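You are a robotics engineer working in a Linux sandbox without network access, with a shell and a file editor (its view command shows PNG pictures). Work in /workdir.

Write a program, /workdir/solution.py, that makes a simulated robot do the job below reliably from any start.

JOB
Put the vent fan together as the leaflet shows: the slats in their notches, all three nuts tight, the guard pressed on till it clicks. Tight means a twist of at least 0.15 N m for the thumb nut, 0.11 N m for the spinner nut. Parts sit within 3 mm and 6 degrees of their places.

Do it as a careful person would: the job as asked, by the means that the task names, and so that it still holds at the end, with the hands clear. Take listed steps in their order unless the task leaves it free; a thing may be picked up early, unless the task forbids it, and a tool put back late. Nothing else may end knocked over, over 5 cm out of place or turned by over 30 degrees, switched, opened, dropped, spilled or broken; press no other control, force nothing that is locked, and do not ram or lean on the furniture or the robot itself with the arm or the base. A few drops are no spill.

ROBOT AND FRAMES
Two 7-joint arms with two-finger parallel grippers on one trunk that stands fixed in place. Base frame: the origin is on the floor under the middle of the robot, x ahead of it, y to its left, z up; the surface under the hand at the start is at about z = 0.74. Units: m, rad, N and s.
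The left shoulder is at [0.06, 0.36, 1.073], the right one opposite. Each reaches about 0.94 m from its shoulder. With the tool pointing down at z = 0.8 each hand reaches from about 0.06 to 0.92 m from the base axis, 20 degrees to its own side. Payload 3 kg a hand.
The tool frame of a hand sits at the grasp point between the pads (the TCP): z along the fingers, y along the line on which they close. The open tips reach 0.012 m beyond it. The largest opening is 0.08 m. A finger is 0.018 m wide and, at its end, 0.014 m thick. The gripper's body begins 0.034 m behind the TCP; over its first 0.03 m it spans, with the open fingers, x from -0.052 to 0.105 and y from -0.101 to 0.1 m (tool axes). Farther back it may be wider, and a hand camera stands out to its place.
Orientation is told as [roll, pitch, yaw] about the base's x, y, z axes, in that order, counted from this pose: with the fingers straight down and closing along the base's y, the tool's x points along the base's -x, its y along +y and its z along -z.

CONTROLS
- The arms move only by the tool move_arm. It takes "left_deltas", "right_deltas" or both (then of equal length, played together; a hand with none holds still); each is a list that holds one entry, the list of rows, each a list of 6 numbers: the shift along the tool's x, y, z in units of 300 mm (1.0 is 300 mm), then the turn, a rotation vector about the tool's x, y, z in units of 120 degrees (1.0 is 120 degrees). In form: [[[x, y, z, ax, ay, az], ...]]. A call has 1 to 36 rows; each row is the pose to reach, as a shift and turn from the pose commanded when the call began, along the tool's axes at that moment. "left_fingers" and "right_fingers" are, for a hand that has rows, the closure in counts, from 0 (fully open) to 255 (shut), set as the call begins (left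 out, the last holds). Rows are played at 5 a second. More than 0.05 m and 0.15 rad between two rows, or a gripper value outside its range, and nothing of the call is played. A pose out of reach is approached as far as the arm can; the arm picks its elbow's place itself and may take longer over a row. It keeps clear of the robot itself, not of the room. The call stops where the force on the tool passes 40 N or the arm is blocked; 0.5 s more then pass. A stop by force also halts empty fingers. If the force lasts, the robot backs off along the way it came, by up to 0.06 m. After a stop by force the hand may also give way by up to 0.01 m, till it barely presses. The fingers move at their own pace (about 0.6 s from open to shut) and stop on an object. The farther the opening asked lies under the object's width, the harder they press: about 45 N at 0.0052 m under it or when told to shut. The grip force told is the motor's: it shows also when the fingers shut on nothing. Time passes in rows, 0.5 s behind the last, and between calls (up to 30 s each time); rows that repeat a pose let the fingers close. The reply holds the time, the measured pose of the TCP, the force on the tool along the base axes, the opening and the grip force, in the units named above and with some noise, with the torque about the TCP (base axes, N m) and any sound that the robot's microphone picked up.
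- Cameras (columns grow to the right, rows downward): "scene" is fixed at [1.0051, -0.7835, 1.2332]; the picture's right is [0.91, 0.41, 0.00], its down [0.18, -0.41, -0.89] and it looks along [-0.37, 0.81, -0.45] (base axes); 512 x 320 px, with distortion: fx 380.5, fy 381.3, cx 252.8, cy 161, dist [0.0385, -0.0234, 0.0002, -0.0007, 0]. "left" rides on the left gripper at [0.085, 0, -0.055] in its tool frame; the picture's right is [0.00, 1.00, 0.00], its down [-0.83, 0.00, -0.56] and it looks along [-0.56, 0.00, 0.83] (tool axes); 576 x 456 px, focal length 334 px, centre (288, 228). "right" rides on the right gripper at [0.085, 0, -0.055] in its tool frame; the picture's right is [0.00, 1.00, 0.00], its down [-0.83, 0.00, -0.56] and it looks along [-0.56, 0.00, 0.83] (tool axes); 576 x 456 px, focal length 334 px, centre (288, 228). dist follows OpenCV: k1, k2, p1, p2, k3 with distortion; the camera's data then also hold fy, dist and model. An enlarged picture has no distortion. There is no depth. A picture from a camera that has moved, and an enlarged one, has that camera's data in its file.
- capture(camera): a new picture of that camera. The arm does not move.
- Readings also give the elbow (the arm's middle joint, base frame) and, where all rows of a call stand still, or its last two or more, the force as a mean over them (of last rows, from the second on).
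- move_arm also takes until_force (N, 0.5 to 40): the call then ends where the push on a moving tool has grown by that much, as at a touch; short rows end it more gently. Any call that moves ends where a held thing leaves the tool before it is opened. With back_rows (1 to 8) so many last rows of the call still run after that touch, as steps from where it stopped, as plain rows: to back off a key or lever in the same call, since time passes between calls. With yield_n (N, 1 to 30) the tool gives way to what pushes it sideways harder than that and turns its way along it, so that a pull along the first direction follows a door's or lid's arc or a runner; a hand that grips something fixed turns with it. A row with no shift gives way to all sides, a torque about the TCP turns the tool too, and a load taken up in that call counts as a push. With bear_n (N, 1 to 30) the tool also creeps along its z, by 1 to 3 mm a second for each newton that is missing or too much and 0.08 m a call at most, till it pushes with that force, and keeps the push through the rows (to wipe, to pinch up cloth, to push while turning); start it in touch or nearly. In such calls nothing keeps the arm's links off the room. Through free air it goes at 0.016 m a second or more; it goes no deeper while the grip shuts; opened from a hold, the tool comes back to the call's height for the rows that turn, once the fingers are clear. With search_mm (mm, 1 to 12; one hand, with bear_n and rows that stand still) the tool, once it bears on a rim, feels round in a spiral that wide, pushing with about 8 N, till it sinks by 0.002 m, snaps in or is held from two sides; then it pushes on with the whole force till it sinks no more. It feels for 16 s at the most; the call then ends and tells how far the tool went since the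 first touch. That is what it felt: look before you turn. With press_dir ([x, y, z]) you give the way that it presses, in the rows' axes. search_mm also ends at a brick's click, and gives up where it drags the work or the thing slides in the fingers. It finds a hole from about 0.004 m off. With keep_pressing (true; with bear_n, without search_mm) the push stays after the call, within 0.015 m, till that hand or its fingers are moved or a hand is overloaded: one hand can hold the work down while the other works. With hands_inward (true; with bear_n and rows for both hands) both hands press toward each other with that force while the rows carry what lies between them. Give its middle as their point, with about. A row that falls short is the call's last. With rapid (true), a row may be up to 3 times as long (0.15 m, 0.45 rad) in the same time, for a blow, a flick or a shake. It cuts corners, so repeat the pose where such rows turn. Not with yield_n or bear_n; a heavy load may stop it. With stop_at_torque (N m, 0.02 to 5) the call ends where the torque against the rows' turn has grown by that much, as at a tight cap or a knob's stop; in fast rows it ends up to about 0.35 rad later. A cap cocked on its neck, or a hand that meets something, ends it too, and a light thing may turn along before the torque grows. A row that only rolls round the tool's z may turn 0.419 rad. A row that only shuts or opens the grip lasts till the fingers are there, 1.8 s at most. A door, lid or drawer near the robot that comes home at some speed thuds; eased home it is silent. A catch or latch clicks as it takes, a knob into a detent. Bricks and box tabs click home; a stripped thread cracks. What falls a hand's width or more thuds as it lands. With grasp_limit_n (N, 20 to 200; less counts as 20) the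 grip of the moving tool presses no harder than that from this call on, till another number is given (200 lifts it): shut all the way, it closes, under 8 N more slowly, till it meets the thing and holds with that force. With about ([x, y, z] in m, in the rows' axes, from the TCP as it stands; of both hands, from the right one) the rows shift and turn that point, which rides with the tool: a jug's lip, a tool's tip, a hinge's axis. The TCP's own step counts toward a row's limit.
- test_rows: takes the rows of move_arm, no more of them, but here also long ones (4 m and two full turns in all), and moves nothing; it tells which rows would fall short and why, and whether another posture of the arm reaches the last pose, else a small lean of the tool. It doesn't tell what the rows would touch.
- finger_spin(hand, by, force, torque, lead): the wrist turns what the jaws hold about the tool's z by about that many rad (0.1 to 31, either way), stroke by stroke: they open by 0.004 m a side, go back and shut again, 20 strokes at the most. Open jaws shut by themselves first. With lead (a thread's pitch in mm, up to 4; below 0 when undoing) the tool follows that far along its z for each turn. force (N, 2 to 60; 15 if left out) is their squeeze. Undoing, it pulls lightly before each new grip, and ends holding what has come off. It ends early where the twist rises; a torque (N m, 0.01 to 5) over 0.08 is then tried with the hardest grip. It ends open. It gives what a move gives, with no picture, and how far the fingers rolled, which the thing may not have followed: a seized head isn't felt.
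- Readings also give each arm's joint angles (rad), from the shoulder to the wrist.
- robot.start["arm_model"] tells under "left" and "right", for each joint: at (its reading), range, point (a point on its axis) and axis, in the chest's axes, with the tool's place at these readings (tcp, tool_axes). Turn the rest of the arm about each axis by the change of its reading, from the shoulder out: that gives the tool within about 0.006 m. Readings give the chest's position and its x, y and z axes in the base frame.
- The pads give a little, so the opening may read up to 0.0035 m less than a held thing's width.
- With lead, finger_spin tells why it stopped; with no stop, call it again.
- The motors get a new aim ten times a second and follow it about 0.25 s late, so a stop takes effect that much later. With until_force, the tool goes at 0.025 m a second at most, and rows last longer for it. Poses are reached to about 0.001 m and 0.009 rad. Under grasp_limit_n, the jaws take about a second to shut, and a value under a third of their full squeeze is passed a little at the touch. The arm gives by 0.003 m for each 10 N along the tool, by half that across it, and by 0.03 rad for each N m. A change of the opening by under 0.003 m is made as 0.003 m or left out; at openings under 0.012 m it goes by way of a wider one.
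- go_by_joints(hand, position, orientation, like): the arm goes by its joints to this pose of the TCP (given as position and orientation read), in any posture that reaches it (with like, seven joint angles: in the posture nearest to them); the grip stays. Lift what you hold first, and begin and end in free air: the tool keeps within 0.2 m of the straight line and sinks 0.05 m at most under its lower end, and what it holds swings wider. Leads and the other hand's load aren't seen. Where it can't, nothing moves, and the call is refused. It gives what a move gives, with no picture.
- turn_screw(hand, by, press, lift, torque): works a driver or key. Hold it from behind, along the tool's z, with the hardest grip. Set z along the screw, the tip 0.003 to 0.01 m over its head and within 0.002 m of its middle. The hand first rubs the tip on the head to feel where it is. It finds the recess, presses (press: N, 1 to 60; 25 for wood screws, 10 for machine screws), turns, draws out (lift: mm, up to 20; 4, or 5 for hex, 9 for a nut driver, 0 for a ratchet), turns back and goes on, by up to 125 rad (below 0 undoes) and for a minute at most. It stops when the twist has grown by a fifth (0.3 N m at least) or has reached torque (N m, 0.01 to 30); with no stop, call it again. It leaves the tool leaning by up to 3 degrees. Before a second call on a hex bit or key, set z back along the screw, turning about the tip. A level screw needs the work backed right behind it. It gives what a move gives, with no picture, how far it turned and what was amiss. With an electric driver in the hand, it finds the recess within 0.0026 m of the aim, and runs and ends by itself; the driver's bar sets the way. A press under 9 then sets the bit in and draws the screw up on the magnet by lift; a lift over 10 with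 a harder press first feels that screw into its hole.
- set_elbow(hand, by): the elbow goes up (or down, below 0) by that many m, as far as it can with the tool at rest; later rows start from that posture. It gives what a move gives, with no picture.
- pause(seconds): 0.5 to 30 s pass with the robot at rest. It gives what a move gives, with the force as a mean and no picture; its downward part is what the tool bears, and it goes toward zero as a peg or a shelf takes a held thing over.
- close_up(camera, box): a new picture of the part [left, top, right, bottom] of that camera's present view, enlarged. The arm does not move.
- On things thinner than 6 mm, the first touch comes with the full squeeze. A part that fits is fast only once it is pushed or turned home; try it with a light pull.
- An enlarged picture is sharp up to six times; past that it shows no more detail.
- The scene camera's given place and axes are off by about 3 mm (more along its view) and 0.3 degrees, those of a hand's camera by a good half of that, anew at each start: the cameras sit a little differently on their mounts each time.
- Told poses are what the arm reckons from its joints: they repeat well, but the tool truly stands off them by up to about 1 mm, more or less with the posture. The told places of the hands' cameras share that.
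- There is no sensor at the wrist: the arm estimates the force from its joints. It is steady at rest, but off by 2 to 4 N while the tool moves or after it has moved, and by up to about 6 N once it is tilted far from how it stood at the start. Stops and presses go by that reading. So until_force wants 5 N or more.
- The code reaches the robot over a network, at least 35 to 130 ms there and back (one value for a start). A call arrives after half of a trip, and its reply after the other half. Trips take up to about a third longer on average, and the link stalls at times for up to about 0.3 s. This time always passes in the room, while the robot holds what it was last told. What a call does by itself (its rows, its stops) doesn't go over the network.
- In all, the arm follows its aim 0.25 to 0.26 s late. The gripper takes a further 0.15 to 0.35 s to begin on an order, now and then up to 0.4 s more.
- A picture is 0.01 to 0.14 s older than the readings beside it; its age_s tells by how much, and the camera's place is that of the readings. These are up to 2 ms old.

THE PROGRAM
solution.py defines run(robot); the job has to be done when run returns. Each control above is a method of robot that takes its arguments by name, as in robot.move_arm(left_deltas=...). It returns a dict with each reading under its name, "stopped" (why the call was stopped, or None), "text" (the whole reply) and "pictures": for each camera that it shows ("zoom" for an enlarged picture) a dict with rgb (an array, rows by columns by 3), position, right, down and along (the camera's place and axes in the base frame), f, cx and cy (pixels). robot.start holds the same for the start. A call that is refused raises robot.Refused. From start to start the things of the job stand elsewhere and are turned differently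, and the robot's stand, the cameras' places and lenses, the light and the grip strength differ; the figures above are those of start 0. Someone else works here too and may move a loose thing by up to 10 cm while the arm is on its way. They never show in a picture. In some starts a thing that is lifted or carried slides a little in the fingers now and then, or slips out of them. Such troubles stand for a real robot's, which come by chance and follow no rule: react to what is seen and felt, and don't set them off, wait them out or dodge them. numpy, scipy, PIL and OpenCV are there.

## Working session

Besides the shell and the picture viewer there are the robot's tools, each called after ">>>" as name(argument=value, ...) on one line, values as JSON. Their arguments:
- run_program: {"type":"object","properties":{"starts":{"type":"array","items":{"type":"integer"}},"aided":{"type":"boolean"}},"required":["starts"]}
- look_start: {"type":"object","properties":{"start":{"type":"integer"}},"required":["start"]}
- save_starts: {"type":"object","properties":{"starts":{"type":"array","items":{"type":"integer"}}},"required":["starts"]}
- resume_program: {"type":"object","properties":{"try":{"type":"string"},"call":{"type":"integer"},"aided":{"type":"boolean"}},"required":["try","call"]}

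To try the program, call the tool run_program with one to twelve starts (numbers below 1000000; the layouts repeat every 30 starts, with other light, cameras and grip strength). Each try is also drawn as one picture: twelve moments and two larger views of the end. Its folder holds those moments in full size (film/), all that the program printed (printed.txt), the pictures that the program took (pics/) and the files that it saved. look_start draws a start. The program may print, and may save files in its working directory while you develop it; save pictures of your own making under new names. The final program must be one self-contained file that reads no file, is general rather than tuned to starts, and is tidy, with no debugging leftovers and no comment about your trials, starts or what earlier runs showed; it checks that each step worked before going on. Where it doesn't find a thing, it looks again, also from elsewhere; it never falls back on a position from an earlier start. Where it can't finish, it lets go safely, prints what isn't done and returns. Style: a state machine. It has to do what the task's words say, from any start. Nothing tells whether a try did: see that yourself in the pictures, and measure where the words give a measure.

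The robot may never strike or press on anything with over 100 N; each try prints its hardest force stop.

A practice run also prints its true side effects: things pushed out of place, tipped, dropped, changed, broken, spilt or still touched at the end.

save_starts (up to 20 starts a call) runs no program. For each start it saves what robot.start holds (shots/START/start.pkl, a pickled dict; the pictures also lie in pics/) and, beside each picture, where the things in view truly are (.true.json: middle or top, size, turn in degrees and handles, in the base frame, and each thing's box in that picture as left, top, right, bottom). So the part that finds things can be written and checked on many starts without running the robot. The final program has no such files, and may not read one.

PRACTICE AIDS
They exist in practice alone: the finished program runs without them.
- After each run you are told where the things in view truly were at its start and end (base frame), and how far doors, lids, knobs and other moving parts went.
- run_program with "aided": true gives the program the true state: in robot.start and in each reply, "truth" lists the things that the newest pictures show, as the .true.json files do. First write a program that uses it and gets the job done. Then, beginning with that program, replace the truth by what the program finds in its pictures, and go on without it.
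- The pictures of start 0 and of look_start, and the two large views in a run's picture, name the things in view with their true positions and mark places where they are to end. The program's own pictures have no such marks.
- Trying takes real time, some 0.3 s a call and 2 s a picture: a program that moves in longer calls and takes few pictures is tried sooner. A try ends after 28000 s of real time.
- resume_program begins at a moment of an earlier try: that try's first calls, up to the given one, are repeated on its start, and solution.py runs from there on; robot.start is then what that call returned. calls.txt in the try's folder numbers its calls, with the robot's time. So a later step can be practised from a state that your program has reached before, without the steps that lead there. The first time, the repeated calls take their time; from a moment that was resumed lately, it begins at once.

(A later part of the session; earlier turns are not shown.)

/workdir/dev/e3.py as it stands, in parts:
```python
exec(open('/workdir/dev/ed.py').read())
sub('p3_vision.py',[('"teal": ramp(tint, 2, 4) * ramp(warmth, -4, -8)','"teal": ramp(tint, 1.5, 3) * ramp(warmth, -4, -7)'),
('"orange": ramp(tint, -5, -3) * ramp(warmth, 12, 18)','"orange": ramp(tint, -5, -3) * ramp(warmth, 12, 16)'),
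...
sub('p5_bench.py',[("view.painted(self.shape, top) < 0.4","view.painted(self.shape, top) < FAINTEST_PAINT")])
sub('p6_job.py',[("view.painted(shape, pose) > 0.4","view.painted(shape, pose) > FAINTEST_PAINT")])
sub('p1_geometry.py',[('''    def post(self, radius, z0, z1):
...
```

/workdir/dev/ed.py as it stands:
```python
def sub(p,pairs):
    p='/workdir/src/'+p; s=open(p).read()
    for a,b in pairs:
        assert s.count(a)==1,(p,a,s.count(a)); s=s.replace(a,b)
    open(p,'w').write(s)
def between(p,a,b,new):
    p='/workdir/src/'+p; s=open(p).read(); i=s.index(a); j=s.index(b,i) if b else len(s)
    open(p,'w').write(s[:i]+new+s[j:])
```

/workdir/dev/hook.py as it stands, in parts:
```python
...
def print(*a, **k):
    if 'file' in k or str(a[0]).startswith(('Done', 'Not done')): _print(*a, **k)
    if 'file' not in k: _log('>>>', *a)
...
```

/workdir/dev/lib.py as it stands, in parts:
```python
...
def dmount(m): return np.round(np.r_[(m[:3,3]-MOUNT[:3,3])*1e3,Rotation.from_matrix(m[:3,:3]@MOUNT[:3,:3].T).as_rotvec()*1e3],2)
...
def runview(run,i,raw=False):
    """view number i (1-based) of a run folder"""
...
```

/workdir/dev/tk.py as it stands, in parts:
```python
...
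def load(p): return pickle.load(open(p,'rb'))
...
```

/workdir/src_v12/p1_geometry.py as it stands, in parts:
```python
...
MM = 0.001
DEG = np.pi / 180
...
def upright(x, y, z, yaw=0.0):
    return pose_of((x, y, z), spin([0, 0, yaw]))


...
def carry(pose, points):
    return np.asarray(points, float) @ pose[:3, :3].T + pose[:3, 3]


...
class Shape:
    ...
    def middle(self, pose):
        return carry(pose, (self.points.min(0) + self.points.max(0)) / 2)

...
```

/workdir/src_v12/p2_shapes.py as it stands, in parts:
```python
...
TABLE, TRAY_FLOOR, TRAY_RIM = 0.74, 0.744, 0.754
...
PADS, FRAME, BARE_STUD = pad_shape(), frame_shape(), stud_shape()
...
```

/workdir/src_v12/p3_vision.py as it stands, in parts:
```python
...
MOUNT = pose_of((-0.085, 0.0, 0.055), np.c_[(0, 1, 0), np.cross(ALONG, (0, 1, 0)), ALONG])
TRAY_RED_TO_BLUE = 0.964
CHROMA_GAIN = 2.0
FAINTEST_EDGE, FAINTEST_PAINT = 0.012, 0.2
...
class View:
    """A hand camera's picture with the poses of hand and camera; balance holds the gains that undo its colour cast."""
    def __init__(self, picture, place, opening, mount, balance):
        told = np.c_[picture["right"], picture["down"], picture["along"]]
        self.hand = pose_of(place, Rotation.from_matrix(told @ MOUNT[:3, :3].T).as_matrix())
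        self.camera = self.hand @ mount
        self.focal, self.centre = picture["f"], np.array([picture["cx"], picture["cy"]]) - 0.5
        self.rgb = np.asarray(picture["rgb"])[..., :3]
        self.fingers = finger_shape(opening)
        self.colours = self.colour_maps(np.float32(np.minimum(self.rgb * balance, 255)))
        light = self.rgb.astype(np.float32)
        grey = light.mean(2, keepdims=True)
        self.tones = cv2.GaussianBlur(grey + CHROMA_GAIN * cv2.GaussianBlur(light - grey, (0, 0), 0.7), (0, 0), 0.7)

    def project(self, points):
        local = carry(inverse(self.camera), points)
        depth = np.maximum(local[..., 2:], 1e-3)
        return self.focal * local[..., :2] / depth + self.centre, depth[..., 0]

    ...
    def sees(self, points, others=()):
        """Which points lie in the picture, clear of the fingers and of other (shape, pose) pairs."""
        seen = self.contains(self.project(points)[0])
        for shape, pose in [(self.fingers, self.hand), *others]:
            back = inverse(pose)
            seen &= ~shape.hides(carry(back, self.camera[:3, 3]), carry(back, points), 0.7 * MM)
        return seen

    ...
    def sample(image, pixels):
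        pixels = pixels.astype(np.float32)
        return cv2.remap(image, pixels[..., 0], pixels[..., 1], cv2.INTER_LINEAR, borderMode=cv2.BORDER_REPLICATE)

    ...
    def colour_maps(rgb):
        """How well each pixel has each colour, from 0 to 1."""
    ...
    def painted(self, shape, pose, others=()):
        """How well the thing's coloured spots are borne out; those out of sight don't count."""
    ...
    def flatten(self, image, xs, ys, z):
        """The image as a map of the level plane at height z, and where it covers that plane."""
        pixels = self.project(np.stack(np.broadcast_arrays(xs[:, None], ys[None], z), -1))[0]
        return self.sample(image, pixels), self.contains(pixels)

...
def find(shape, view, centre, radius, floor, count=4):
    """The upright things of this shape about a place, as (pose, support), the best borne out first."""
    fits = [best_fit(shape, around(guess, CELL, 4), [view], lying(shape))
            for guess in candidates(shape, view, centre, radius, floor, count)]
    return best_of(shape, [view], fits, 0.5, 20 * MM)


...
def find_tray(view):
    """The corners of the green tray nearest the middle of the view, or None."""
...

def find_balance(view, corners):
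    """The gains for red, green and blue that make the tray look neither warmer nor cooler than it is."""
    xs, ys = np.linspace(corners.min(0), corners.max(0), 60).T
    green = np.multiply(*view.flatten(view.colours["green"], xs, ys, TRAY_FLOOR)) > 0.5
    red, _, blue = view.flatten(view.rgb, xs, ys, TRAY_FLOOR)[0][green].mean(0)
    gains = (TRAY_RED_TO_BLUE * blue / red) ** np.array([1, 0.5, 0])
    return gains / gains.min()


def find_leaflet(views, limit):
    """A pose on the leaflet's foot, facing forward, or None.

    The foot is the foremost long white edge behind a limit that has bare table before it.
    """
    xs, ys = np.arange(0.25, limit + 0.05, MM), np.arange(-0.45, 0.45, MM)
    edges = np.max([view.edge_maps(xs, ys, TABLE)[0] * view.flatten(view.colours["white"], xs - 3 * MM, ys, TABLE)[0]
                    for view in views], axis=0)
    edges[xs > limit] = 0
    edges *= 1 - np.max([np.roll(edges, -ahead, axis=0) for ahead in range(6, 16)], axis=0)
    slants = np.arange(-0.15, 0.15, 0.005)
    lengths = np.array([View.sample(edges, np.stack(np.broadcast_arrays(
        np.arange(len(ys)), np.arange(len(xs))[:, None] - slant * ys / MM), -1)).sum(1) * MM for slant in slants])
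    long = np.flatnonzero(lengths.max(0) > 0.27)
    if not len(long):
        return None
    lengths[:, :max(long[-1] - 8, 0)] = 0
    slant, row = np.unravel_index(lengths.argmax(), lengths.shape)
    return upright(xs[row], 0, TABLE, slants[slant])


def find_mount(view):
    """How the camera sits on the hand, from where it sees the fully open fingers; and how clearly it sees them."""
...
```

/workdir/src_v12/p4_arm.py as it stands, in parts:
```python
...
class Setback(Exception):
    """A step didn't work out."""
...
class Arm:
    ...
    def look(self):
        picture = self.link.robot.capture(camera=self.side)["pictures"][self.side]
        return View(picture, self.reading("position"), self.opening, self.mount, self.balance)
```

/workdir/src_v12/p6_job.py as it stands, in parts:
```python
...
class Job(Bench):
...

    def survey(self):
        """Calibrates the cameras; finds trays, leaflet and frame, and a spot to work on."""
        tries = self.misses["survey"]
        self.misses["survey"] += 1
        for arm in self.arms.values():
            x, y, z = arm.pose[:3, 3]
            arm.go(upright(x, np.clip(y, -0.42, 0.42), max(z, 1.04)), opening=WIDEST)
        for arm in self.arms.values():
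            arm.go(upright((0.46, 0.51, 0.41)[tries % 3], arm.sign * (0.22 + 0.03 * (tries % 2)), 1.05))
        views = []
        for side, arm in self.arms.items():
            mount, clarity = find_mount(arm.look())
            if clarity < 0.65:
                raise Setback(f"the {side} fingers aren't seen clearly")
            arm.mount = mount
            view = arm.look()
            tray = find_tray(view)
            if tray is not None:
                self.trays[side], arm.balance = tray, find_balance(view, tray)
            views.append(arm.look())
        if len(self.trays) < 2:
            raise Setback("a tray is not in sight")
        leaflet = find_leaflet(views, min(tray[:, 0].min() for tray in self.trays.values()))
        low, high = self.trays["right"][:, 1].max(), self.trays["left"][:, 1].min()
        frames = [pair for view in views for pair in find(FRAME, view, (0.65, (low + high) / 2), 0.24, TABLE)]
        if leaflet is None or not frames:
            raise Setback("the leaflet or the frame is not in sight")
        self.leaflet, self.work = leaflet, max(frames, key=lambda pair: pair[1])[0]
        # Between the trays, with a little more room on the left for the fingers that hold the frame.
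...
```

View /workdir/pics/fing.png

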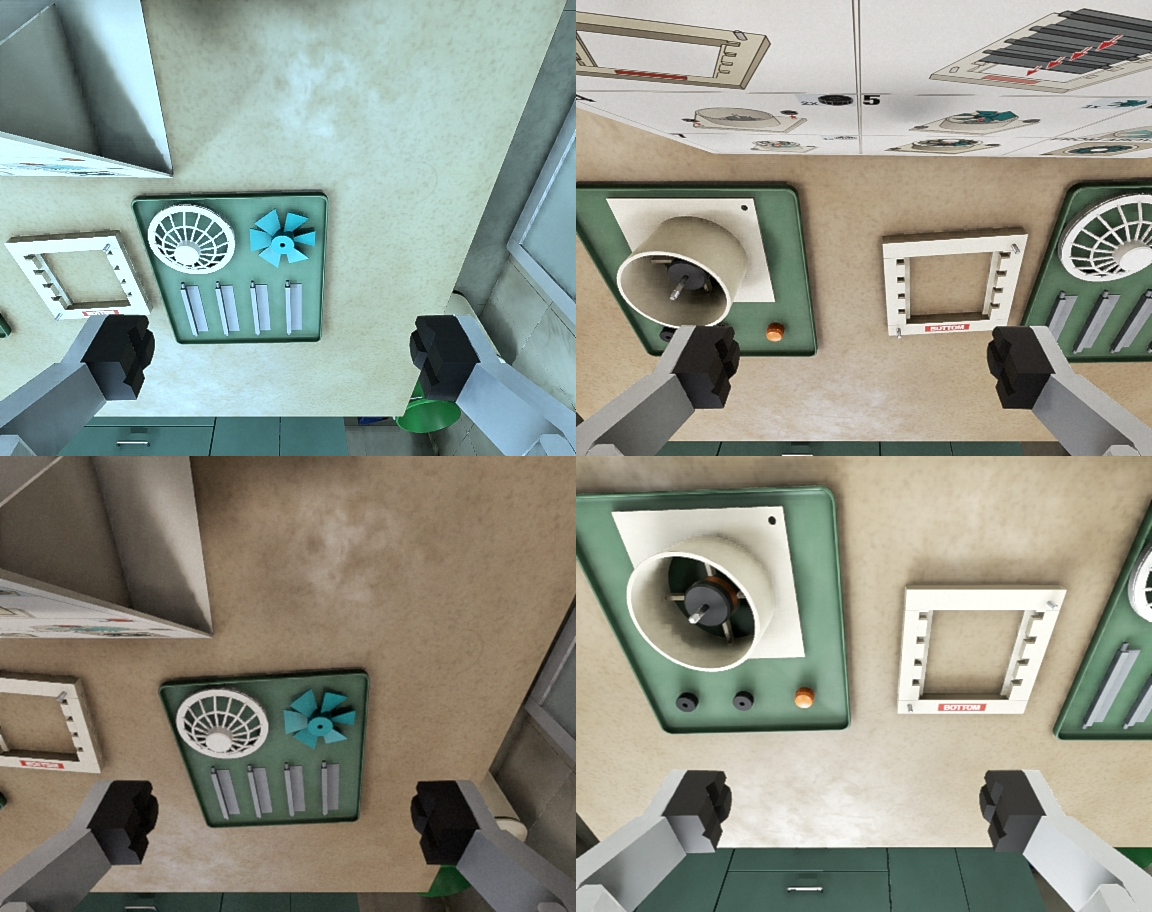

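```bash
cd /workdir && cat > dev/fing2.py <<'E'
exec(open('/workdir/dev/lib.py').read())
def wt(c):
    r,g,b=np.asarray(c,float).T; l=(r+g+b)/3+10
    return np.array([l,(r-b)/l/.03,(g-(r+b)/2)/l/.03]).T
D={}
for f in sorted(glob.glob('/workdir/shots/*/start.pkl')):
    s=f.split('/')[3]; st=pickle.load(open(f,'rb'))
    for h in ('left','right'):
        v=View(st['pictures'][h],st[h+'_position'],.08,MOUNT,np.ones(3))
        tj=f'/workdir/shots/{s}/pics/000_{h}.true.json'
        if not os.path.exists(tj): continue
        T=json.load(open(tj))['things']
        im=cv2.GaussianBlur(np.float32(v.rgb),(0,0),0.7)
        m=np.zeros(im.shape[:2],np.uint8)
        poly=np.array([(75,372),(90,395),(40,432),(20,412)]); cv2.fillPoly(m,[poly,poly*(-1,1)+(575,0)],1)
        d=dict(finger=np.median(im[m>0],0),all=np.median(im.reshape(-1,3),0))
        def at(p): 
            p=np.array(p); p=p[v.sees(p)]
            return np.median(v.sample(im,v.project(p)[0][None])[0],0) if len(p)>3 else None
        sl=[carry(upright(*t['centre'][:2],TRAY_FLOOR,t['yaw']*DEG),[(x*MM,0,4*MM) for x in range(-40,41,10)]) for t in T if t['name']=='louvre slat']
        if sl: d['slat']=at(np.vstack(sl))
        for t in T:
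            if t['name']==('slat tray' if h=='left' else 'fan housing tray'):
                a,b=np.array(t['size'][:2])/2-0.014; P=upright(*t['centre'][:2],TRAY_FLOOR,t['yaw']*DEG)
                u=np.linspace(-1,1,20); d['tray']=at(carry(P,[(a*x,b*y,0) for x in u for y in (-1,1)]+[(a*x,b*y,0) for y in u for x in (-1,1)]))
            if t['name']=='louvre frame':
                d['frame']=at(carry(upright(*t['centre'][:2],TABLE,t['yaw']*DEG),[(x*MM,y*MM,16*MM) for x,y in ((73,45),(73,-45),(-73,45),(-73,-45),(45,73),(-45,73),(45,-73),(-45,-73))]))
        D[s,h]={k:x for k,x in d.items() if x is not None}
pickle.dump(D,open('/workdir/dev/fing.pkl','wb'))
print(len(D))
F=np.array([d['finger'] for d in D.values()]); print('finger',wt(F).mean(0),wt(F).std(0),wt(F).min(0),wt(F).max(0)); print('rgb',F.mean(0))
for k in ('slat','tray','frame','all'):
    K=[key for key in D if k in D[key]]
    raw=wt([D[x][k] for x in K]); bal=wt([D[x][k]*D[x]['finger'].mean()/D[x]['finger'] for x in K])
    print(k,len(K)); 
    for n,a in (('raw',raw),('bal',bal)): print('   ',n,a.mean(0).round(1),a.std(0).round(2),a.min(0).round(1),a.max(0).round(1))
print({k:wt(x).round(1) for k,x in D['401','left'].items()})
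E
python dev/fing2.py
```

```text
190
finger [167.42360312   1.12838836   0.33645205] [29.67525102  2.13035124  0.40189217] [ 79.91483816 -10.28191222  -0.79925681] [255.75453186   6.75209681   1.48680881]
rgb [159.53886 158.51596 154.21602]
slat 163
    raw [155.9  -1.5  -0. ] [27.1   2.18  0.4 ] [ 82.8 -11.8  -1.1] [225.    5.8   1. ]
    bal [156.   -2.7  -0.4] [27.1   1.06  0.22] [83.  -4.7 -1.3] [225.2   1.2   0.1]
tray 182
    raw [117.8  -0.8   6.3] [19.1   2.16  0.75] [ 60.7 -10.8   3.6] [182.6   6.5   8.1]
    bal [117.8  -1.8   5.9] [19.08  1.    0.6 ] [60.8 -4.   3.2] [182.5   2.3   7.3]
frame 141
    raw [239.4   1.8   0.4] [18.11  1.51  0.31] [137.4  -3.5  -0.2] [264.8   5.4   1.8]
    bal [239.5   0.8   0.1] [18.18  1.44  0.37] [137.4  -4.   -1.1] [265.2   7.3   1.9]
all 190
    raw [159.3   7.5   1.2] [21.21  2.56  0.65] [86.7 -3.7 -0.3] [244.1  14.1   3.6]
    bal [159.1   6.4   0.9] [21.25  1.8   0.51] [86.4  1.  -0.2] [243.6  10.7   3.4]
{'finger': array([148.4, -10.3,   1.3]), 'all': array([188.7,  -3.7,   2.6]), 'slat': array([214.4, -11.8,   1. ]), 'frame': array([254.9,  -3.5,   1.8]), 'tray': array([151.3, -10.8,   7.4])}
```

```bash
cd /workdir && cat > dev/fing3.py <<'E'
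exec(open('/workdir/dev/lib.py').read())
for px in ((75,372),(90,395),(40,432),(20,412),(56,403)):
    ray=MOUNT[:3,:3]@np.r_[(np.array(px)-(287.5,227.5))/334,1]
    print(px,[np.round((MOUNT[:3,3]+ray*(x*MM-MOUNT[0,3])/ray[0])*1e3,1) for x in (-8,-4,0)])
E
python dev/fing3.py
```

```text
(75, 372) [array([ -8. , -53.2,   6.2]), array([ -4. , -56. ,   3.6]), array([  0. , -58.8,   1.1])]
(90, 395) [array([ -8. , -46.6,  12.1]), array([ -4. , -49. ,   9.8]), array([  0. , -51.4,   7.6])]
(40, 432) [array([ -8. , -53.4,  20.2]), array([ -4. , -56.2,  18.4]), array([  0. , -58.9,  16.6])]
(20, 412) [array([ -8. , -60.5,  16. ]), array([ -4. , -63.7,  14. ]), array([  0. , -66.8,  11.9])]
(56, 403) [array([ -8. , -53.5,  13.9]), array([ -4. , -56.3,  11.8]), array([  0. , -59.1,   9.7])]
```

```bash
cd /workdir && python - <<'E'
exec(open('/workdir/dev/ed.py').read())
sub('p3_vision.py',[
('TRAY_RED_TO_BLUE = 0.964\n','FINGER_GREY, TRAY_RED_TO_BLUE = np.array([1.034, 1.028, 1.0]), 0.964\n'),
('''        self.rgb = np.asarray(picture["rgb"])[..., :3]
''','''        self.rgb, self.balance = np.asarray(picture["rgb"])[..., :3], balance
'''),
])
between('p3_vision.py','def find_balance(','def find_leaflet(','''def balance_by_fingers(view):
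    """The gains for red, green and blue that give the links of the fully open fingers their own grey."""
    links = MM * np.array([(-8, side * y, z) for side in (-1, 1) for y in range(50, 57) for z in range(11, 19)])
    gains = FINGER_GREY / np.median(view.sample(view.rgb, view.project(carry(view.hand, links))[0][None])[0], axis=0)
    return gains / gains.min()


def balance_by_tray(view, corners):
    """The view's gains, trimmed so that the tray looks neither warmer nor cooler than it is."""
    xs, ys = np.linspace(corners.min(0), corners.max(0), 60).T
    green = np.multiply(*view.flatten(view.colours["green"], xs, ys, TRAY_FLOOR)) > 0.5
    red, _, blue = view.balance * view.flatten(view.rgb, xs, ys, TRAY_FLOOR)[0][green].mean(0)
    gains = view.balance * (TRAY_RED_TO_BLUE * blue / red) ** np.array([1, 0.5, 0])
    return gains / gains.min()


''')
between('p6_job.py','        views = []\n        for side, arm in self.arms.items():','        if len(self.trays) < 2:','''        views = [self.calibrate(arm) for arm in self.arms.values()]
''')
sub('p6_job.py',[('''    def survey(self):
''','''    def calibrate(self, arm):
        """Measures the camera's seat and colour cast, and notes the arm's tray if it shows; gives a picture."""
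        mount, clarity = find_mount(arm.look())
        if clarity < 0.65:
            raise Setback(f"the {arm.side} fingers aren't seen clearly")
        arm.mount = mount
        arm.balance = balance_by_fingers(arm.look())
        view = arm.look()
        tray = find_tray(view)
        if tray is not None:
            self.trays[arm.side], arm.balance = tray, balance_by_tray(view, tray)
        return arm.look()

    def survey(self):
''')])
E
cat dev/hook.py | grep -n "balance\|bal"; grep -n "find_balance" dev/*.py | cut -c1-120
cat > dev/coltest2.py <<'E'
exec(open('/workdir/dev/lib.py').read())
import re
D=list(pickle.load(open('/workdir/dev/cast.pkl','rb')))+[p.split('/')[-1] for p in sorted(glob.glob('/workdir/runs/054_*'))]
part=int(sys.argv[1]); R={}
def rebal(v,b): v.balance=b; v.colours=v.colour_maps(np.float32(np.minimum(v.rgb*b,255))); return v
for run in D[part::2]:
    L=open(f'/workdir/runs/{run}/log.txt').read(); V=pickle.load(open(f'/workdir/runs/{run}/views.pkl','rb')); r=R[run]={'tray':{},'find':{},'bal':{}}
    fr=re.findall(r'find FRAME v=(\d+)',L); last=int(fr[1]) if fr else 18; bal={}
    sides={int(n):s for n,s in re.findall(r"PIC (\d+) \{'camera': '(\w+)'",L)}
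    for i in range(1,last+1):
        if np.allclose(V[i-1][3],MOUNT): continue
        v=runview(run,i); b=balance_by_fingers(v); rebal(v,b); t=find_tray(v); r['tray'][i]=t
        if t is not None: bal[sides[i]]=balance_by_tray(v,t); r['bal'][sides[i]]=(b,bal[sides[i]])
    seen=set()
    for sh,i in re.findall(r'find (\w+) v=(\d+)',L):
        if sh in seen: continue
        seen.add(sh); v=rebal(runview(run,int(i)),bal[sides[int(i)]])
        c=v.hand[:2,3]+(0.05,0); S=globals()[sh]
        f=find(S,v,(0.65,0),0.24,TABLE) if sh=='FRAME' else find(S,v,c,0.24,TRAY_FLOOR,12)
        r['find'][sh]=[(T[:2,3]*1e3,q,v.painted(S,T)) for T,q in f if q>0.75]
pickle.dump(R,open(f'/workdir/dev/col_f{part}.pkl','wb'))
E
(OMP_NUM_THREADS=1 python dev/coltest2.py 0 > /tmp/c0.txt 2>&1 & OMP_NUM_THREADS=1 python dev/coltest2.py 1 > /tmp/c1.txt 2>&1 & wait); cat /tmp/c0.txt /tmp/c1.txt
```

```text
8:def _nm(shape): return next((k for k, v in globals().items() if v is shape), '?')
59:def _init(self, picture, place, opening, mount, balance):
60:    _vinit(self, picture, place, opening, mount, balance); self.index = len(_VIEWS) + 1
61:    _VIEWS.append(({k: v for k, v in picture.items() if k != 'rgb'}, place, opening, mount, balance)); _pk.dump(_VIEWS, open('views.pkl', 'wb'))
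71:if 'Job' in globals():
dev/coltest.py:11:        if t is not None: bal[sides[i]]=find_balance(v,t)
dev/e2.py:17:("def find_leaflet(",'''def find_balance(view, corners):
dev/e2.py:36:            arm.balance = find_balance(view, self.trays[side])
dev/hs.py:3:    w=runview(run,5); w.colours=w.colour_maps(np.float32(w.rgb)); bal=find_balance(w,find_tray(w)); print(ba
dev/lib.py:78:        if (d,k) not in _BAL: w=runview(run,k,True); _BAL[d,k]=find_balance(w,find_tray(w))
dev/m23.py:5:v=picview(d+'007_left.png',m); tray=find_tray(v); bal=find_balance(v,tray); print(bal)
dev/m23b.py:5:    m,q=calib(picview(d+f'{a}_{side}.png')); v=picview(d+f'{b}_{side}.png',m); job.trays[side]=find_tray(v
```

```bash
cd /workdir && cat > dev/colcmp3.py <<'E'
import pickle, numpy as np
np.set_printoptions(precision=3,suppress=True)
A=pickle.load(open('/workdir/dev/col_new.pkl','rb')); B={**pickle.load(open('/workdir/dev/col_f0.pkl','rb')),**pickle.load(open('/workdir/dev/col_f1.pkl','rb'))}
N={'FRAME':1,'SLAT':4,'HOUSING':1,'NUT':2,'WHEEL':1,'SPINNER':1,'GUARD':1}
f=lambda F:' '.join(f'{np.round(x).astype(int)}{q:.2f}/{p:.2f}' for x,q,p in F)
P={}
for run in sorted(B):
    b=B[run]; a=A.get(run)
    miss=[v for v,t in b['tray'].items() if t is None]
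    if miss: print(run,'tray missing',miss,'of',len(b['tray']))
    if a:
        for v,t in b['tray'].items():
            if t is not None and a['tray'].get(v) is not None:
                d=np.linalg.norm(t[:,None]-a['tray'][v][None],axis=2).min(1).max()*1e3
                if d>3: print(run,v,'corner shift',round(d,1))
    for sh,fb in b['find'].items():
        if len(fb)!=N[sh] or (a and len(a['find'][sh])!=len(fb)): print(run,sh,'| before',f(a['find'][sh]) if a else '?','| now',f(fb))
        if a:
            P.setdefault(sh,[[],[]]); P[sh][0]+=[p for _,_,p in a['find'][sh]]; P[sh][1]+=[p for _,_,p in fb]
for sh,(x,y) in P.items(): print(sh,np.sort(x)[:6],np.sort(y)[:6])
print(B['054_start401']['bal'])
E
python dev/colcmp3.py
```

```text
044_start129 SLAT | before [715 258]1.00/0.39 [719 203]1.00/0.21 [722 148]1.00/0.21 [712 313]0.98/0.57 | now [715 258]1.00/0.35 [712 313]0.98/0.52 [717 147]0.75/0.26
045_start130 FRAME | before  | now 
045_start132 FRAME | before  | now 
045_start134 WHEEL | before  | now 
046_start152 WHEEL | before  | now 
047_start109 2 corner shift 3.8
047_start109 3 corner shift 3.9
047_start72 2 corner shift 4.2
047_start72 3 corner shift 4.0
047_start80 5 corner shift 3.4
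047_start80 6 corner shift 3.6
048_start156 WHEEL | before  | now [510 254]1.00/0.32
048_start162 FRAME | before  | now 
048_start170 5 corner shift 4.0
048_start170 6 corner shift 3.6
051_start143 tray missing [7] of 11
051_start143 3 corner shift 3.5
051_start143 5 corner shift 4.7
051_start229 2 corner shift 4.1
051_start229 3 corner shift 3.9
051_start23 FRAME | before  | now 
051_start53 FRAME | before  | now 
051_start55 2 corner shift 3.6
051_start83 FRAME | before  | now 
054_start143 FRAME | before ? | now 
054_start400 FRAME | before ? | now 
054_start406 WHEEL | before ? | now 
FRAME [0.344 0.405 0.414 0.419 0.458 0.459] [0.327 0.338 0.391 0.41  0.417 0.422]
SLAT [0.207 0.208 0.39  0.568 0.862 0.905] [0.261 0.352 0.518 0.915 0.979 0.986]
HOUSING [0.907 0.936 0.936 0.949 0.952 0.973] [0.909 0.943 0.945 0.947 0.952 0.97 ]
NUT [0.926 0.988 0.995 0.999 0.999 1.   ] [0.925 0.989 0.998 1.    1.    1.   ]
WHEEL [0.203 0.236 0.312 0.446 0.458 0.467] [0.221 0.222 0.318 0.469 0.507 0.582]
SPINNER [0.535 0.597 0.635 0.675 0.712 0.729] [0.53  0.601 0.631 0.697 0.714 0.724]
GUARD [1. 1. 1. 1. 1. 1.] [1. 1. 1. 1. 1. 1.]
{'left': (array([1.486, 1.171, 1.   ]), array([1.434, 1.151, 1.   ])), 'right': (array([1.047, 1.028, 1.   ]), array([1.001, 1.005, 1.   ]))}
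```

```bash
cd /workdir && cat > dev/trayacc.py <<'E'
import pickle, numpy as np, json, glob, re, cv2
np.set_printoptions(precision=1,suppress=True)
TR={}
for f in glob.glob('/workdir/shots/*/pics/000_*.true.json'):
    s=int(f.split('/')[3])%30
    for t in json.load(open(f))['things']:
        if 'tray' in t['name']: TR.setdefault(s,{})[t['name']]=t
S={'old':pickle.load(open('/workdir/dev/col_old.pkl','rb')),'mid':pickle.load(open('/workdir/dev/col_new.pkl','rb')),'now':{**pickle.load(open('/workdir/dev/col_f0.pkl','rb')),**pickle.load(open('/workdir/dev/col_f1.pkl','rb'))}}
for k,R in S.items():
    E=[]
    for run,r in R.items():
        s=int(run.split('start')[1])%30
        for v,c in r['tray'].items():
            if c is None or v not in (2,5): continue
            t=min(TR[s].values(),key=lambda t:np.linalg.norm(np.array(t['centre'][:2])-c.mean(0)))
            a=np.radians(t['yaw']); Rm=np.array([[np.cos(a),-np.sin(a)],[np.sin(a),np.cos(a)]])
            loc=(c-t['centre'][:2])@Rm; E.append(((np.abs(loc)-np.array(t['size'][:2])/2)*1e3).ravel())
    E=np.array(E); print(k,len(E),'mean',E.mean().round(2),'std',E.std().round(2),np.percentile(E,[0,1,5,95,99,100]))
E
python dev/trayacc.py; grep -n "find WHEEL" runs/054_start406/log.txt runs/045_start134/log.txt runs/046_start152/log.txt | cut -c1-150; grep -n "def wheel_shape" -A12 src/p2_shapes.py
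```

```text
old 124 mean 0.36 std 2.81 [-8.  -6.  -4.1  4.8  6.   6.5]
mid 126 mean 0.75 std 2.86 [-7.  -5.8 -4.   5.1  6.5  8.3]
now 150 mean 0.94 std 2.78 [-6.6 -5.4 -3.8  5.1  6.4  8.3]
runs/054_start406/log.txt:922:   find WHEEL v=68
runs/054_start406/log.txt:923:   find WHEEL v=68
runs/054_start406/log.txt:927:   find WHEEL v=69 [572.6 248.5 744.0 0.0 -0.0 -0.0 q=1.00]
runs/054_start406/log.txt:929:   find WHEEL v=69 [573.6 251.1 740.0 0.0 -0.0 -0.0 q=1.00]
runs/045_start134/log.txt:915:   find WHEEL v=70
runs/045_start134/log.txt:916:   find WHEEL v=70
runs/045_start134/log.txt:919:   find WHEEL v=71 [515.5 421.5 744.0 0.0 -0.0 -0.0 q=1.00]
runs/045_start134/log.txt:920:   find WHEEL v=71 [516.6 424.1 740.0 0.0 -0.0 -0.0 q=1.00]
runs/046_start152/log.txt:870:   find WHEEL v=64
runs/046_start152/log.txt:871:   find WHEEL v=64
runs/046_start152/log.txt:874:   find WHEEL v=65 [521.1 356.5 744.0 0.0 -0.0 -0.0 q=0.96]
runs/046_start152/log.txt:875:   find WHEEL v=65 [522.2 359.1 740.0 0.0 -0.0 -0.0 q=0.98]
141:def wheel_shape():
142-    shape = Shape(1.5, 0)
143-    shape.circle(15.85, 21.6)
144-    shape.circle(3.55, 21.3)
145-    shape.tube(15.8, 0, 21.3)
146-    shape.tube(48, 0, 14)
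147-    shape.paint("teal", ring(10, 21.6, 8))
148-    return shape
149-
150-
151-def spinner_shape():
152-    shape = Shape(1.0, 0)
153-    shape.circle(10, 16.8)
```

>>> save_starts(starts=[1040,1041,1042,1043,1044,1045,1046,1047,1048,1049,1050,1051,1052,1053,1054,1055,1056,1057,1058,1059])

```text
shots/1040: start.pkl, pics/000_scene.true.json, pics/000_right.true.json, pics/000_left.true.json
shots/1041: start.pkl, pics/000_scene.true.json, pics/000_right.true.json, pics/000_left.true.json
shots/1042: start.pkl, pics/000_scene.true.json, pics/000_right.true.json, pics/000_left.true.json
shots/1043: start.pkl, pics/000_scene.true.json, pics/000_right.true.json, pics/000_left.true.json
shots/1044: start.pkl, pics/000_scene.true.json, pics/000_right.true.json, pics/000_left.true.json
shots/1045: start.pkl, pics/000_scene.true.json, pics/000_right.true.json, pics/000_left.true.json
shots/1046: start.pkl, pics/000_scene.true.json, pics/000_right.true.json, pics/000_left.true.json
shots/1047: start.pkl, pics/000_scene.true.json, pics/000_right.true.json, pics/000_left.true.json
shots/1048: start.pkl, pics/000_scene.true.json, pics/000_right.true.json, pics/000_left.true.json
shots/1049: start.pkl, pics/000_scene.true.json, pics/000_right.true.json, pics/000_left.true.json
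shots/1050: start.pkl, pics/000_scene.true.json, pics/000_right.true.json, pics/000_left.true.json
shots/1051: start.pkl, pics/000_scene.true.json, pics/000_right.true.json, pics/000_left.true.json
shots/1052: start.pkl, pics/000_scene.true.json, pics/000_right.true.json, pics/000_left.true.json
shots/1053: start.pkl, pics/000_scene.true.json, pics/000_right.true.json, pics/000_left.true.json
shots/1054: start.pkl, pics/000_scene.true.json, pics/000_right.true.json, pics/000_left.true.json
shots/1055: start.pkl, pics/000_scene.true.json, pics/000_right.true.json, pics/000_left.true.json
shots/1056: start.pkl, pics/000_scene.true.json, pics/000_right.true.json, pics/000_left.true.json
shots/1057: start.pkl, pics/000_scene.true.json, pics/000_right.true.json, pics/000_left.true.json
shots/1058: start.pkl, pics/000_scene.true.json, pics/000_right.true.json, pics/000_left.true.json
shots/1059: start.pkl, pics/000_scene.true.json, pics/000_right.true.json, pics/000_left.true.json
```

>>> save_starts(starts=[1060,1061,1062,1063,1064,1065,1066,1067,1068,1069,1070,1071,1072,1073,1074,1075,1076,1077,1078,1079])

```text
shots/1060: start.pkl, pics/000_scene.true.json, pics/000_right.true.json, pics/000_left.true.json
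shots/1061: start.pkl, pics/000_scene.true.json, pics/000_right.true.json, pics/000_left.true.json
shots/1062: start.pkl, pics/000_scene.true.json, pics/000_right.true.json, pics/000_left.true.json
shots/1063: start.pkl, pics/000_scene.true.json, pics/000_right.true.json, pics/000_left.true.json
shots/1064: start.pkl, pics/000_scene.true.json, pics/000_right.true.json, pics/000_left.true.json
shots/1065: start.pkl, pics/000_scene.true.json, pics/000_right.true.json, pics/000_left.true.json
shots/1066: start.pkl, pics/000_scene.true.json, pics/000_right.true.json, pics/000_left.true.json
shots/1067: start.pkl, pics/000_scene.true.json, pics/000_right.true.json, pics/000_left.true.json
shots/1068: start.pkl, pics/000_scene.true.json, pics/000_right.true.json, pics/000_left.true.json
shots/1069: start.pkl, pics/000_scene.true.json, pics/000_right.true.json, pics/000_left.true.json
shots/1070: start.pkl, pics/000_scene.true.json, pics/000_right.true.json, pics/000_left.true.json
shots/1071: start.pkl, pics/000_scene.true.json, pics/000_right.true.json, pics/000_left.true.json
shots/1072: start.pkl, pics/000_scene.true.json, pics/000_right.true.json, pics/000_left.true.json
shots/1073: start.pkl, pics/000_scene.true.json, pics/000_right.true.json, pics/000_left.true.json
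shots/1074: start.pkl, pics/000_scene.true.json, pics/000_right.true.json, pics/000_left.true.json
shots/1075: start.pkl, pics/000_scene.true.json, pics/000_right.true.json, pics/000_left.true.json
shots/1076: start.pkl, pics/000_scene.true.json, pics/000_right.true.json, pics/000_left.true.json
shots/1077: start.pkl, pics/000_scene.true.json, pics/000_right.true.json, pics/000_left.true.json
shots/1078: start.pkl, pics/000_scene.true.json, pics/000_right.true.json, pics/000_left.true.json
shots/1079: start.pkl, pics/000_scene.true.json, pics/000_right.true.json, pics/000_left.true.json
```

>>> save_starts(starts=[1080,1081,1082,1083,1084,1085,1086,1087,1088,1089,1090,1091,1092,1093,1094,1095,1096,1097,1098,1099])

```text
shots/1080: start.pkl, pics/000_scene.true.json, pics/000_right.true.json, pics/000_left.true.json
shots/1081: start.pkl, pics/000_scene.true.json, pics/000_right.true.json, pics/000_left.true.json
shots/1082: start.pkl, pics/000_scene.true.json, pics/000_right.true.json, pics/000_left.true.json
shots/1083: start.pkl, pics/000_scene.true.json, pics/000_right.true.json, pics/000_left.true.json
shots/1084: start.pkl, pics/000_scene.true.json, pics/000_right.true.json, pics/000_left.true.json
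shots/1085: start.pkl, pics/000_scene.true.json, pics/000_right.true.json, pics/000_left.true.json
shots/1086: start.pkl, pics/000_scene.true.json, pics/000_right.true.json, pics/000_left.true.json
shots/1087: start.pkl, pics/000_scene.true.json, pics/000_right.true.json, pics/000_left.true.json
shots/1088: start.pkl, pics/000_scene.true.json, pics/000_right.true.json, pics/000_left.true.json
shots/1089: start.pkl, pics/000_scene.true.json, pics/000_right.true.json, pics/000_left.true.json
shots/1090: start.pkl, pics/000_scene.true.json, pics/000_right.true.json, pics/000_left.true.json
shots/1091: start.pkl, pics/000_scene.true.json, pics/000_right.true.json, pics/000_left.true.json
shots/1092: start.pkl, pics/000_scene.true.json, pics/000_right.true.json, pics/000_left.true.json
shots/1093: start.pkl, pics/000_scene.true.json, pics/000_right.true.json, pics/000_left.true.json
shots/1094: start.pkl, pics/000_scene.true.json, pics/000_right.true.json, pics/000_left.true.json
shots/1095: start.pkl, pics/000_scene.true.json, pics/000_right.true.json, pics/000_left.true.json
shots/1096: start.pkl, pics/000_scene.true.json, pics/000_right.true.json, pics/000_left.true.json
shots/1097: start.pkl, pics/000_scene.true.json, pics/000_right.true.json, pics/000_left.true.json
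shots/1098: start.pkl, pics/000_scene.true.json, pics/000_right.true.json, pics/000_left.true.json
shots/1099: start.pkl, pics/000_scene.true.json, pics/000_right.true.json, pics/000_left.true.json
```

>>> save_starts(starts=[1100,1101,1102,1103,1104,1105,1106,1107,1108,1109,1110,1111,1112,1113,1114,1115,1116,1117,1118,1119])

```text
shots/1100: start.pkl, pics/000_scene.true.json, pics/000_right.true.json, pics/000_left.true.json
shots/1101: start.pkl, pics/000_scene.true.json, pics/000_right.true.json, pics/000_left.true.json
shots/1102: start.pkl, pics/000_scene.true.json, pics/000_right.true.json, pics/000_left.true.json
shots/1103: start.pkl, pics/000_scene.true.json, pics/000_right.true.json, pics/000_left.true.json
shots/1104: start.pkl, pics/000_scene.true.json, pics/000_right.true.json, pics/000_left.true.json
shots/1105: start.pkl, pics/000_scene.true.json, pics/000_right.true.json, pics/000_left.true.json
shots/1106: start.pkl, pics/000_scene.true.json, pics/000_right.true.json, pics/000_left.true.json
shots/1107: start.pkl, pics/000_scene.true.json, pics/000_right.true.json, pics/000_left.true.json
shots/1108: start.pkl, pics/000_scene.true.json, pics/000_right.true.json, pics/000_left.true.json
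shots/1109: start.pkl, pics/000_scene.true.json, pics/000_right.true.json, pics/000_left.true.json
shots/1110: start.pkl, pics/000_scene.true.json, pics/000_right.true.json, pics/000_left.true.json
shots/1111: start.pkl, pics/000_scene.true.json, pics/000_right.true.json, pics/000_left.true.json
shots/1112: start.pkl, pics/000_scene.true.json, pics/000_right.true.json, pics/000_left.true.json
shots/1113: start.pkl, pics/000_scene.true.json, pics/000_right.true.json, pics/000_left.true.json
shots/1114: start.pkl, pics/000_scene.true.json, pics/000_right.true.json, pics/000_left.true.json
shots/1115: start.pkl, pics/000_scene.true.json, pics/000_right.true.json, pics/000_left.true.json
shots/1116: start.pkl, pics/000_scene.true.json, pics/000_right.true.json, pics/000_left.true.json
shots/1117: start.pkl, pics/000_scene.true.json, pics/000_right.true.json, pics/000_left.true.json
shots/1118: start.pkl, pics/000_scene.true.json, pics/000_right.true.json, pics/000_left.true.json
shots/1119: start.pkl, pics/000_scene.true.json, pics/000_right.true.json, pics/000_left.true.json
```

>>> save_starts(starts=[1120,1121,1122,1123,1124,1125,1126,1127,1128,1129,1130,1131,1132,1133,1134,1135,1136,1137,1138,1139])

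```text
shots/1120: start.pkl, pics/000_scene.true.json, pics/000_right.true.json, pics/000_left.true.json
shots/1121: start.pkl, pics/000_scene.true.json, pics/000_right.true.json, pics/000_left.true.json
shots/1122: start.pkl, pics/000_scene.true.json, pics/000_right.true.json, pics/000_left.true.json
shots/1123: start.pkl, pics/000_scene.true.json, pics/000_right.true.json, pics/000_left.true.json
shots/1124: start.pkl, pics/000_scene.true.json, pics/000_right.true.json, pics/000_left.true.json
shots/1125: start.pkl, pics/000_scene.true.json, pics/000_right.true.json, pics/000_left.true.json
shots/1126: start.pkl, pics/000_scene.true.json, pics/000_right.true.json, pics/000_left.true.json
shots/1127: start.pkl, pics/000_scene.true.json, pics/000_right.true.json, pics/000_left.true.json
shots/1128: start.pkl, pics/000_scene.true.json, pics/000_right.true.json, pics/000_left.true.json
shots/1129: start.pkl, pics/000_scene.true.json, pics/000_right.true.json, pics/000_left.true.json
shots/1130: start.pkl, pics/000_scene.true.json, pics/000_right.true.json, pics/000_left.true.json
shots/1131: start.pkl, pics/000_scene.true.json, pics/000_right.true.json, pics/000_left.true.json
shots/1132: start.pkl, pics/000_scene.true.json, pics/000_right.true.json, pics/000_left.true.json
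shots/1133: start.pkl, pics/000_scene.true.json, pics/000_right.true.json, pics/000_left.true.json
shots/1134: start.pkl, pics/000_scene.true.json, pics/000_right.true.json, pics/000_left.true.json
shots/1135: start.pkl, pics/000_scene.true.json, pics/000_right.true.json, pics/000_left.true.json
shots/1136: start.pkl, pics/000_scene.true.json, pics/000_right.true.json, pics/000_left.true.json
shots/1137: start.pkl, pics/000_scene.true.json, pics/000_right.true.json, pics/000_left.true.json
shots/1138: start.pkl, pics/000_scene.true.json, pics/000_right.true.json, pics/000_left.true.json
shots/1139: start.pkl, pics/000_scene.true.json, pics/000_right.true.json, pics/000_left.true.json
```

>>> save_starts(starts=[1140,1141,1142,1143,1144,1145,1146,1147,1148,1149,1150,1151,1152,1153,1154,1155,1156,1157,1158,1159])

```text
shots/1140: start.pkl, pics/000_scene.true.json, pics/000_right.true.json, pics/000_left.true.json
shots/1141: start.pkl, pics/000_scene.true.json, pics/000_right.true.json, pics/000_left.true.json
shots/1142: start.pkl, pics/000_scene.true.json, pics/000_right.true.json, pics/000_left.true.json
shots/1143: start.pkl, pics/000_scene.true.json, pics/000_right.true.json, pics/000_left.true.json
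shots/1144: start.pkl, pics/000_scene.true.json, pics/000_right.true.json, pics/000_left.true.json
shots/1145: start.pkl, pics/000_scene.true.json, pics/000_right.true.json, pics/000_left.true.json
shots/1146: start.pkl, pics/000_scene.true.json, pics/000_right.true.json, pics/000_left.true.json
shots/1147: start.pkl, pics/000_scene.true.json, pics/000_right.true.json, pics/000_left.true.json
shots/1148: start.pkl, pics/000_scene.true.json, pics/000_right.true.json, pics/000_left.true.json
shots/1149: start.pkl, pics/000_scene.true.json, pics/000_right.true.json, pics/000_left.true.json
shots/1150: start.pkl, pics/000_scene.true.json, pics/000_right.true.json, pics/000_left.true.json
shots/1151: start.pkl, pics/000_scene.true.json, pics/000_right.true.json, pics/000_left.true.json
shots/1152: start.pkl, pics/000_scene.true.json, pics/000_right.true.json, pics/000_left.true.json
shots/1153: start.pkl, pics/000_scene.true.json, pics/000_right.true.json, pics/000_left.true.json
shots/1154: start.pkl, pics/000_scene.true.json, pics/000_right.true.json, pics/000_left.true.json
shots/1155: start.pkl, pics/000_scene.true.json, pics/000_right.true.json, pics/000_left.true.json
shots/1156: start.pkl, pics/000_scene.true.json, pics/000_right.true.json, pics/000_left.true.json
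shots/1157: start.pkl, pics/000_scene.true.json, pics/000_right.true.json, pics/000_left.true.json
shots/1158: start.pkl, pics/000_scene.true.json, pics/000_right.true.json, pics/000_left.true.json
shots/1159: start.pkl, pics/000_scene.true.json, pics/000_right.true.json, pics/000_left.true.json
```

```bash
cd /workdir && cat > dev/screen.py <<'E'
exec(open('/workdir/dev/lib.py').read())
part=int(sys.argv[1]); out=f'/workdir/dev/screen{part}.pkl'; D={}
NAME={'louvre frame':('FRAME',TABLE),'louvre slat':('SLAT',TRAY_FLOOR),'motor housing':('HOUSING',TRAY_FLOOR),'fan wheel':('WHEEL',TRAY_FLOOR),'thumb nut':('NUT',TRAY_FLOOR),'spinner nut':('SPINNER',TRAY_FLOOR),'finger guard':('GUARD',TRAY_FLOOR)}
for f in sorted(glob.glob('/workdir/shots/*/start.pkl'))[part::2]:
    s=f.split('/')[3]; st=pickle.load(open(f,'rb'))
    for h in ('left','right'):
        mk=lambda m,b: View(st['pictures'][h],st[h+'_position'],.08,m,b)
        m,cl=find_mount(mk(MOUNT,np.ones(3))); b=balance_by_fingers(mk(m,np.ones(3))); v=mk(m,b); t=find_tray(v)
        if t is not None: v=mk(m,balance_by_tray(v,t))
        g=np.float32(v.rgb).mean(2); lap=cv2.Laplacian(g,cv2.CV_32F)
        gr=np.hypot(*np.gradient(cv2.GaussianBlur(g,(0,0),0.5)))
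        d=dict(mount=dmount(m),clar=cl,bal=v.balance,fb=b,tray=t is not None,light=np.median(g),noise=np.median(np.abs(lap)),sharp=np.percentile(gr,99.5)/np.percentile(np.hypot(*np.gradient(cv2.GaussianBlur(g,(0,0),2))),99.5),f=v.focal,parts=[],sat=(g>250).mean())
        for th in json.load(open(f'/workdir/shots/{s}/pics/000_{h}.true.json'))['things']:
            if th['name'] not in NAME: continue
            sh,fl=NAME[th['name']]; S=globals()[sh]; c=np.array(th['centre'][:2])
            if abs(c[1]-v.hand[1,3])>0.16 or abs(c[0]-v.hand[0,3]-0.1)>0.25: continue
            sx,sy=np.array(th['size'][:2])/2
            if not v.sees(carry(upright(*c,th['centre'][2],th['yaw']*DEG),[(x*sx,y*sy,0) for x in (-1,0,1) for y in (-1,0,1)])).all(): continue
            F=[(T,q) for T,q in find(S,v,c,0.03,fl,2) if np.linalg.norm(S.middle(T)[:2]-c)<0.012]
            d['parts'].append((sh,F[0][1],v.painted(S,F[0][0])) if F else (sh,0,0))
        D[s,h]=d
    pickle.dump(D,open(out,'wb'))
E
(OMP_NUM_THREADS=1 python dev/screen.py 0 > /tmp/c0.txt 2>&1 & OMP_NUM_THREADS=1 python dev/screen.py 1 > /tmp/c1.txt 2>&1 & wait); cat /tmp/c0.txt /tmp/c1.txt
```

```text
(no output)
```

```bash
cd /workdir && cat > dev/screen_show.py <<'E'
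import pickle, numpy as np
np.set_printoptions(precision=2,suppress=True,linewidth=200)
D={**pickle.load(open('/workdir/dev/screen0.pkl','rb')),**pickle.load(open('/workdir/dev/screen1.pkl','rb'))}
print(len(D)); K=list(D)
def ext(name,f,n=4,lo=True,hi=True):
    a=sorted((f(D[k]),k[0]+k[1][0]) for k in K); s=lambda A:' '.join(f'{k}:{x:.2f}' for x,k in A)
    print(name,'median %.2f'%a[len(a)//2][0],'| lo',s(a[:n]) if lo else '','| hi',s(a[-n:]) if hi else '')
ext('clarity',lambda d:d['clar'],6,hi=False); ext('light',lambda d:d['light']); ext('noise',lambda d:d['noise'],lo=False); ext('noise/light',lambda d:100*d['noise']/d['light'],lo=False); ext('sharp',lambda d:d['sharp']); ext('f',lambda d:d['f'],2); ext('sat',lambda d:d['sat'],lo=False)
ext('R/B',lambda d:d['bal'][0]/d['bal'][2]); ext('G',lambda d:d['bal'][1]/np.sqrt(d['bal'][0]*d['bal'][2]))
for i in range(3): ext(f'mount{i}',lambda d:d['mount'][i],3)
print('tray',np.mean([d['tray'] for d in D.values()]))
P={}
for k,d in D.items():
    for sh,q,p in d['parts']: P.setdefault(sh,[]).append((q,p,k[0]+k[1][0]))
for sh,a in P.items():
    bad=[(k,round(q,2)) for q,p,k in a if q<=0.75]; print(sh,len(a),'missed',len(bad),' '.join(f'{k}:{q}' for k,q in bad[:24]))
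E
python dev/screen_show.py
```

```text
430
clarity median 0.91 | lo 35l:0.77 1064r:0.80 1138r:0.82 1092r:0.83 1037l:0.84 1048r:0.84 | hi 
light median 148.33 | lo 1029l:76.33 1131l:95.00 1045l:99.00 1088l:104.00 | hi 1031l:195.67 1140r:200.00 1083r:202.33 32l:235.00
noise median 3.67 | lo  | hi 1113r:6.67 38r:6.67 1078r:7.00 35r:7.33
noise/light median 2.52 | lo  | hi 35r:4.88 1078r:4.90 319r:4.99 1122r:5.67
sharp median 2.42 | lo 64r:1.70 10r:1.73 1106r:1.79 1076r:1.79 | hi 38r:3.25 1089l:3.27 1132r:3.27 1027l:3.34
f median 333.60 | lo 0l:333.60 0r:333.60 | hi 9l:333.60 9r:333.60
sat median 0.00 | lo  | hi 32l:0.17 32r:0.17 1033r:0.22 1021r:0.33
R/B median 0.98 | lo 1088l:0.74 41r:0.76 1078r:0.80 1099r:0.80 | hi 1136l:1.19 1056r:1.20 1014r:1.21 401l:1.43
G median 1.00 | lo 401l:0.95 44l:0.96 1120r:0.97 1086r:0.97 | hi 1093l:1.04 1099r:1.04 1088l:1.04 41r:1.04
mount0 median -0.14 | lo 62r:-4.42 2l:-4.34 1078r:-4.24 | hi 31r:3.10 1031l:3.11 1027r:3.40
mount1 median -0.06 | lo 1011l:-3.00 1027r:-2.91 1005l:-2.80 | hi 318r:2.36 1007r:2.56 1062l:2.59
mount2 median 0.81 | lo 1116l:-3.73 1147l:-3.71 1146l:-3.11 | hi 1148l:5.01 1004r:5.38 1095r:5.81
tray 0.8558139534883721
SLAT 711 missed 6 32l:0.52 32l:0.75 401l:0 401l:0 1031l:0.67 1031l:0
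WHEEL 184 missed 1 1056l:0
FRAME 108 missed 0 
SPINNER 207 missed 4 1088r:0.71 1109r:0.73 1047r:0.69 3r:0.72
GUARD 136 missed 2 1012l:0.75 41l:0.72
HOUSING 69 missed 1 8r:0.72
NUT 143 missed 2 1090r:0.68 1051r:0.6
```

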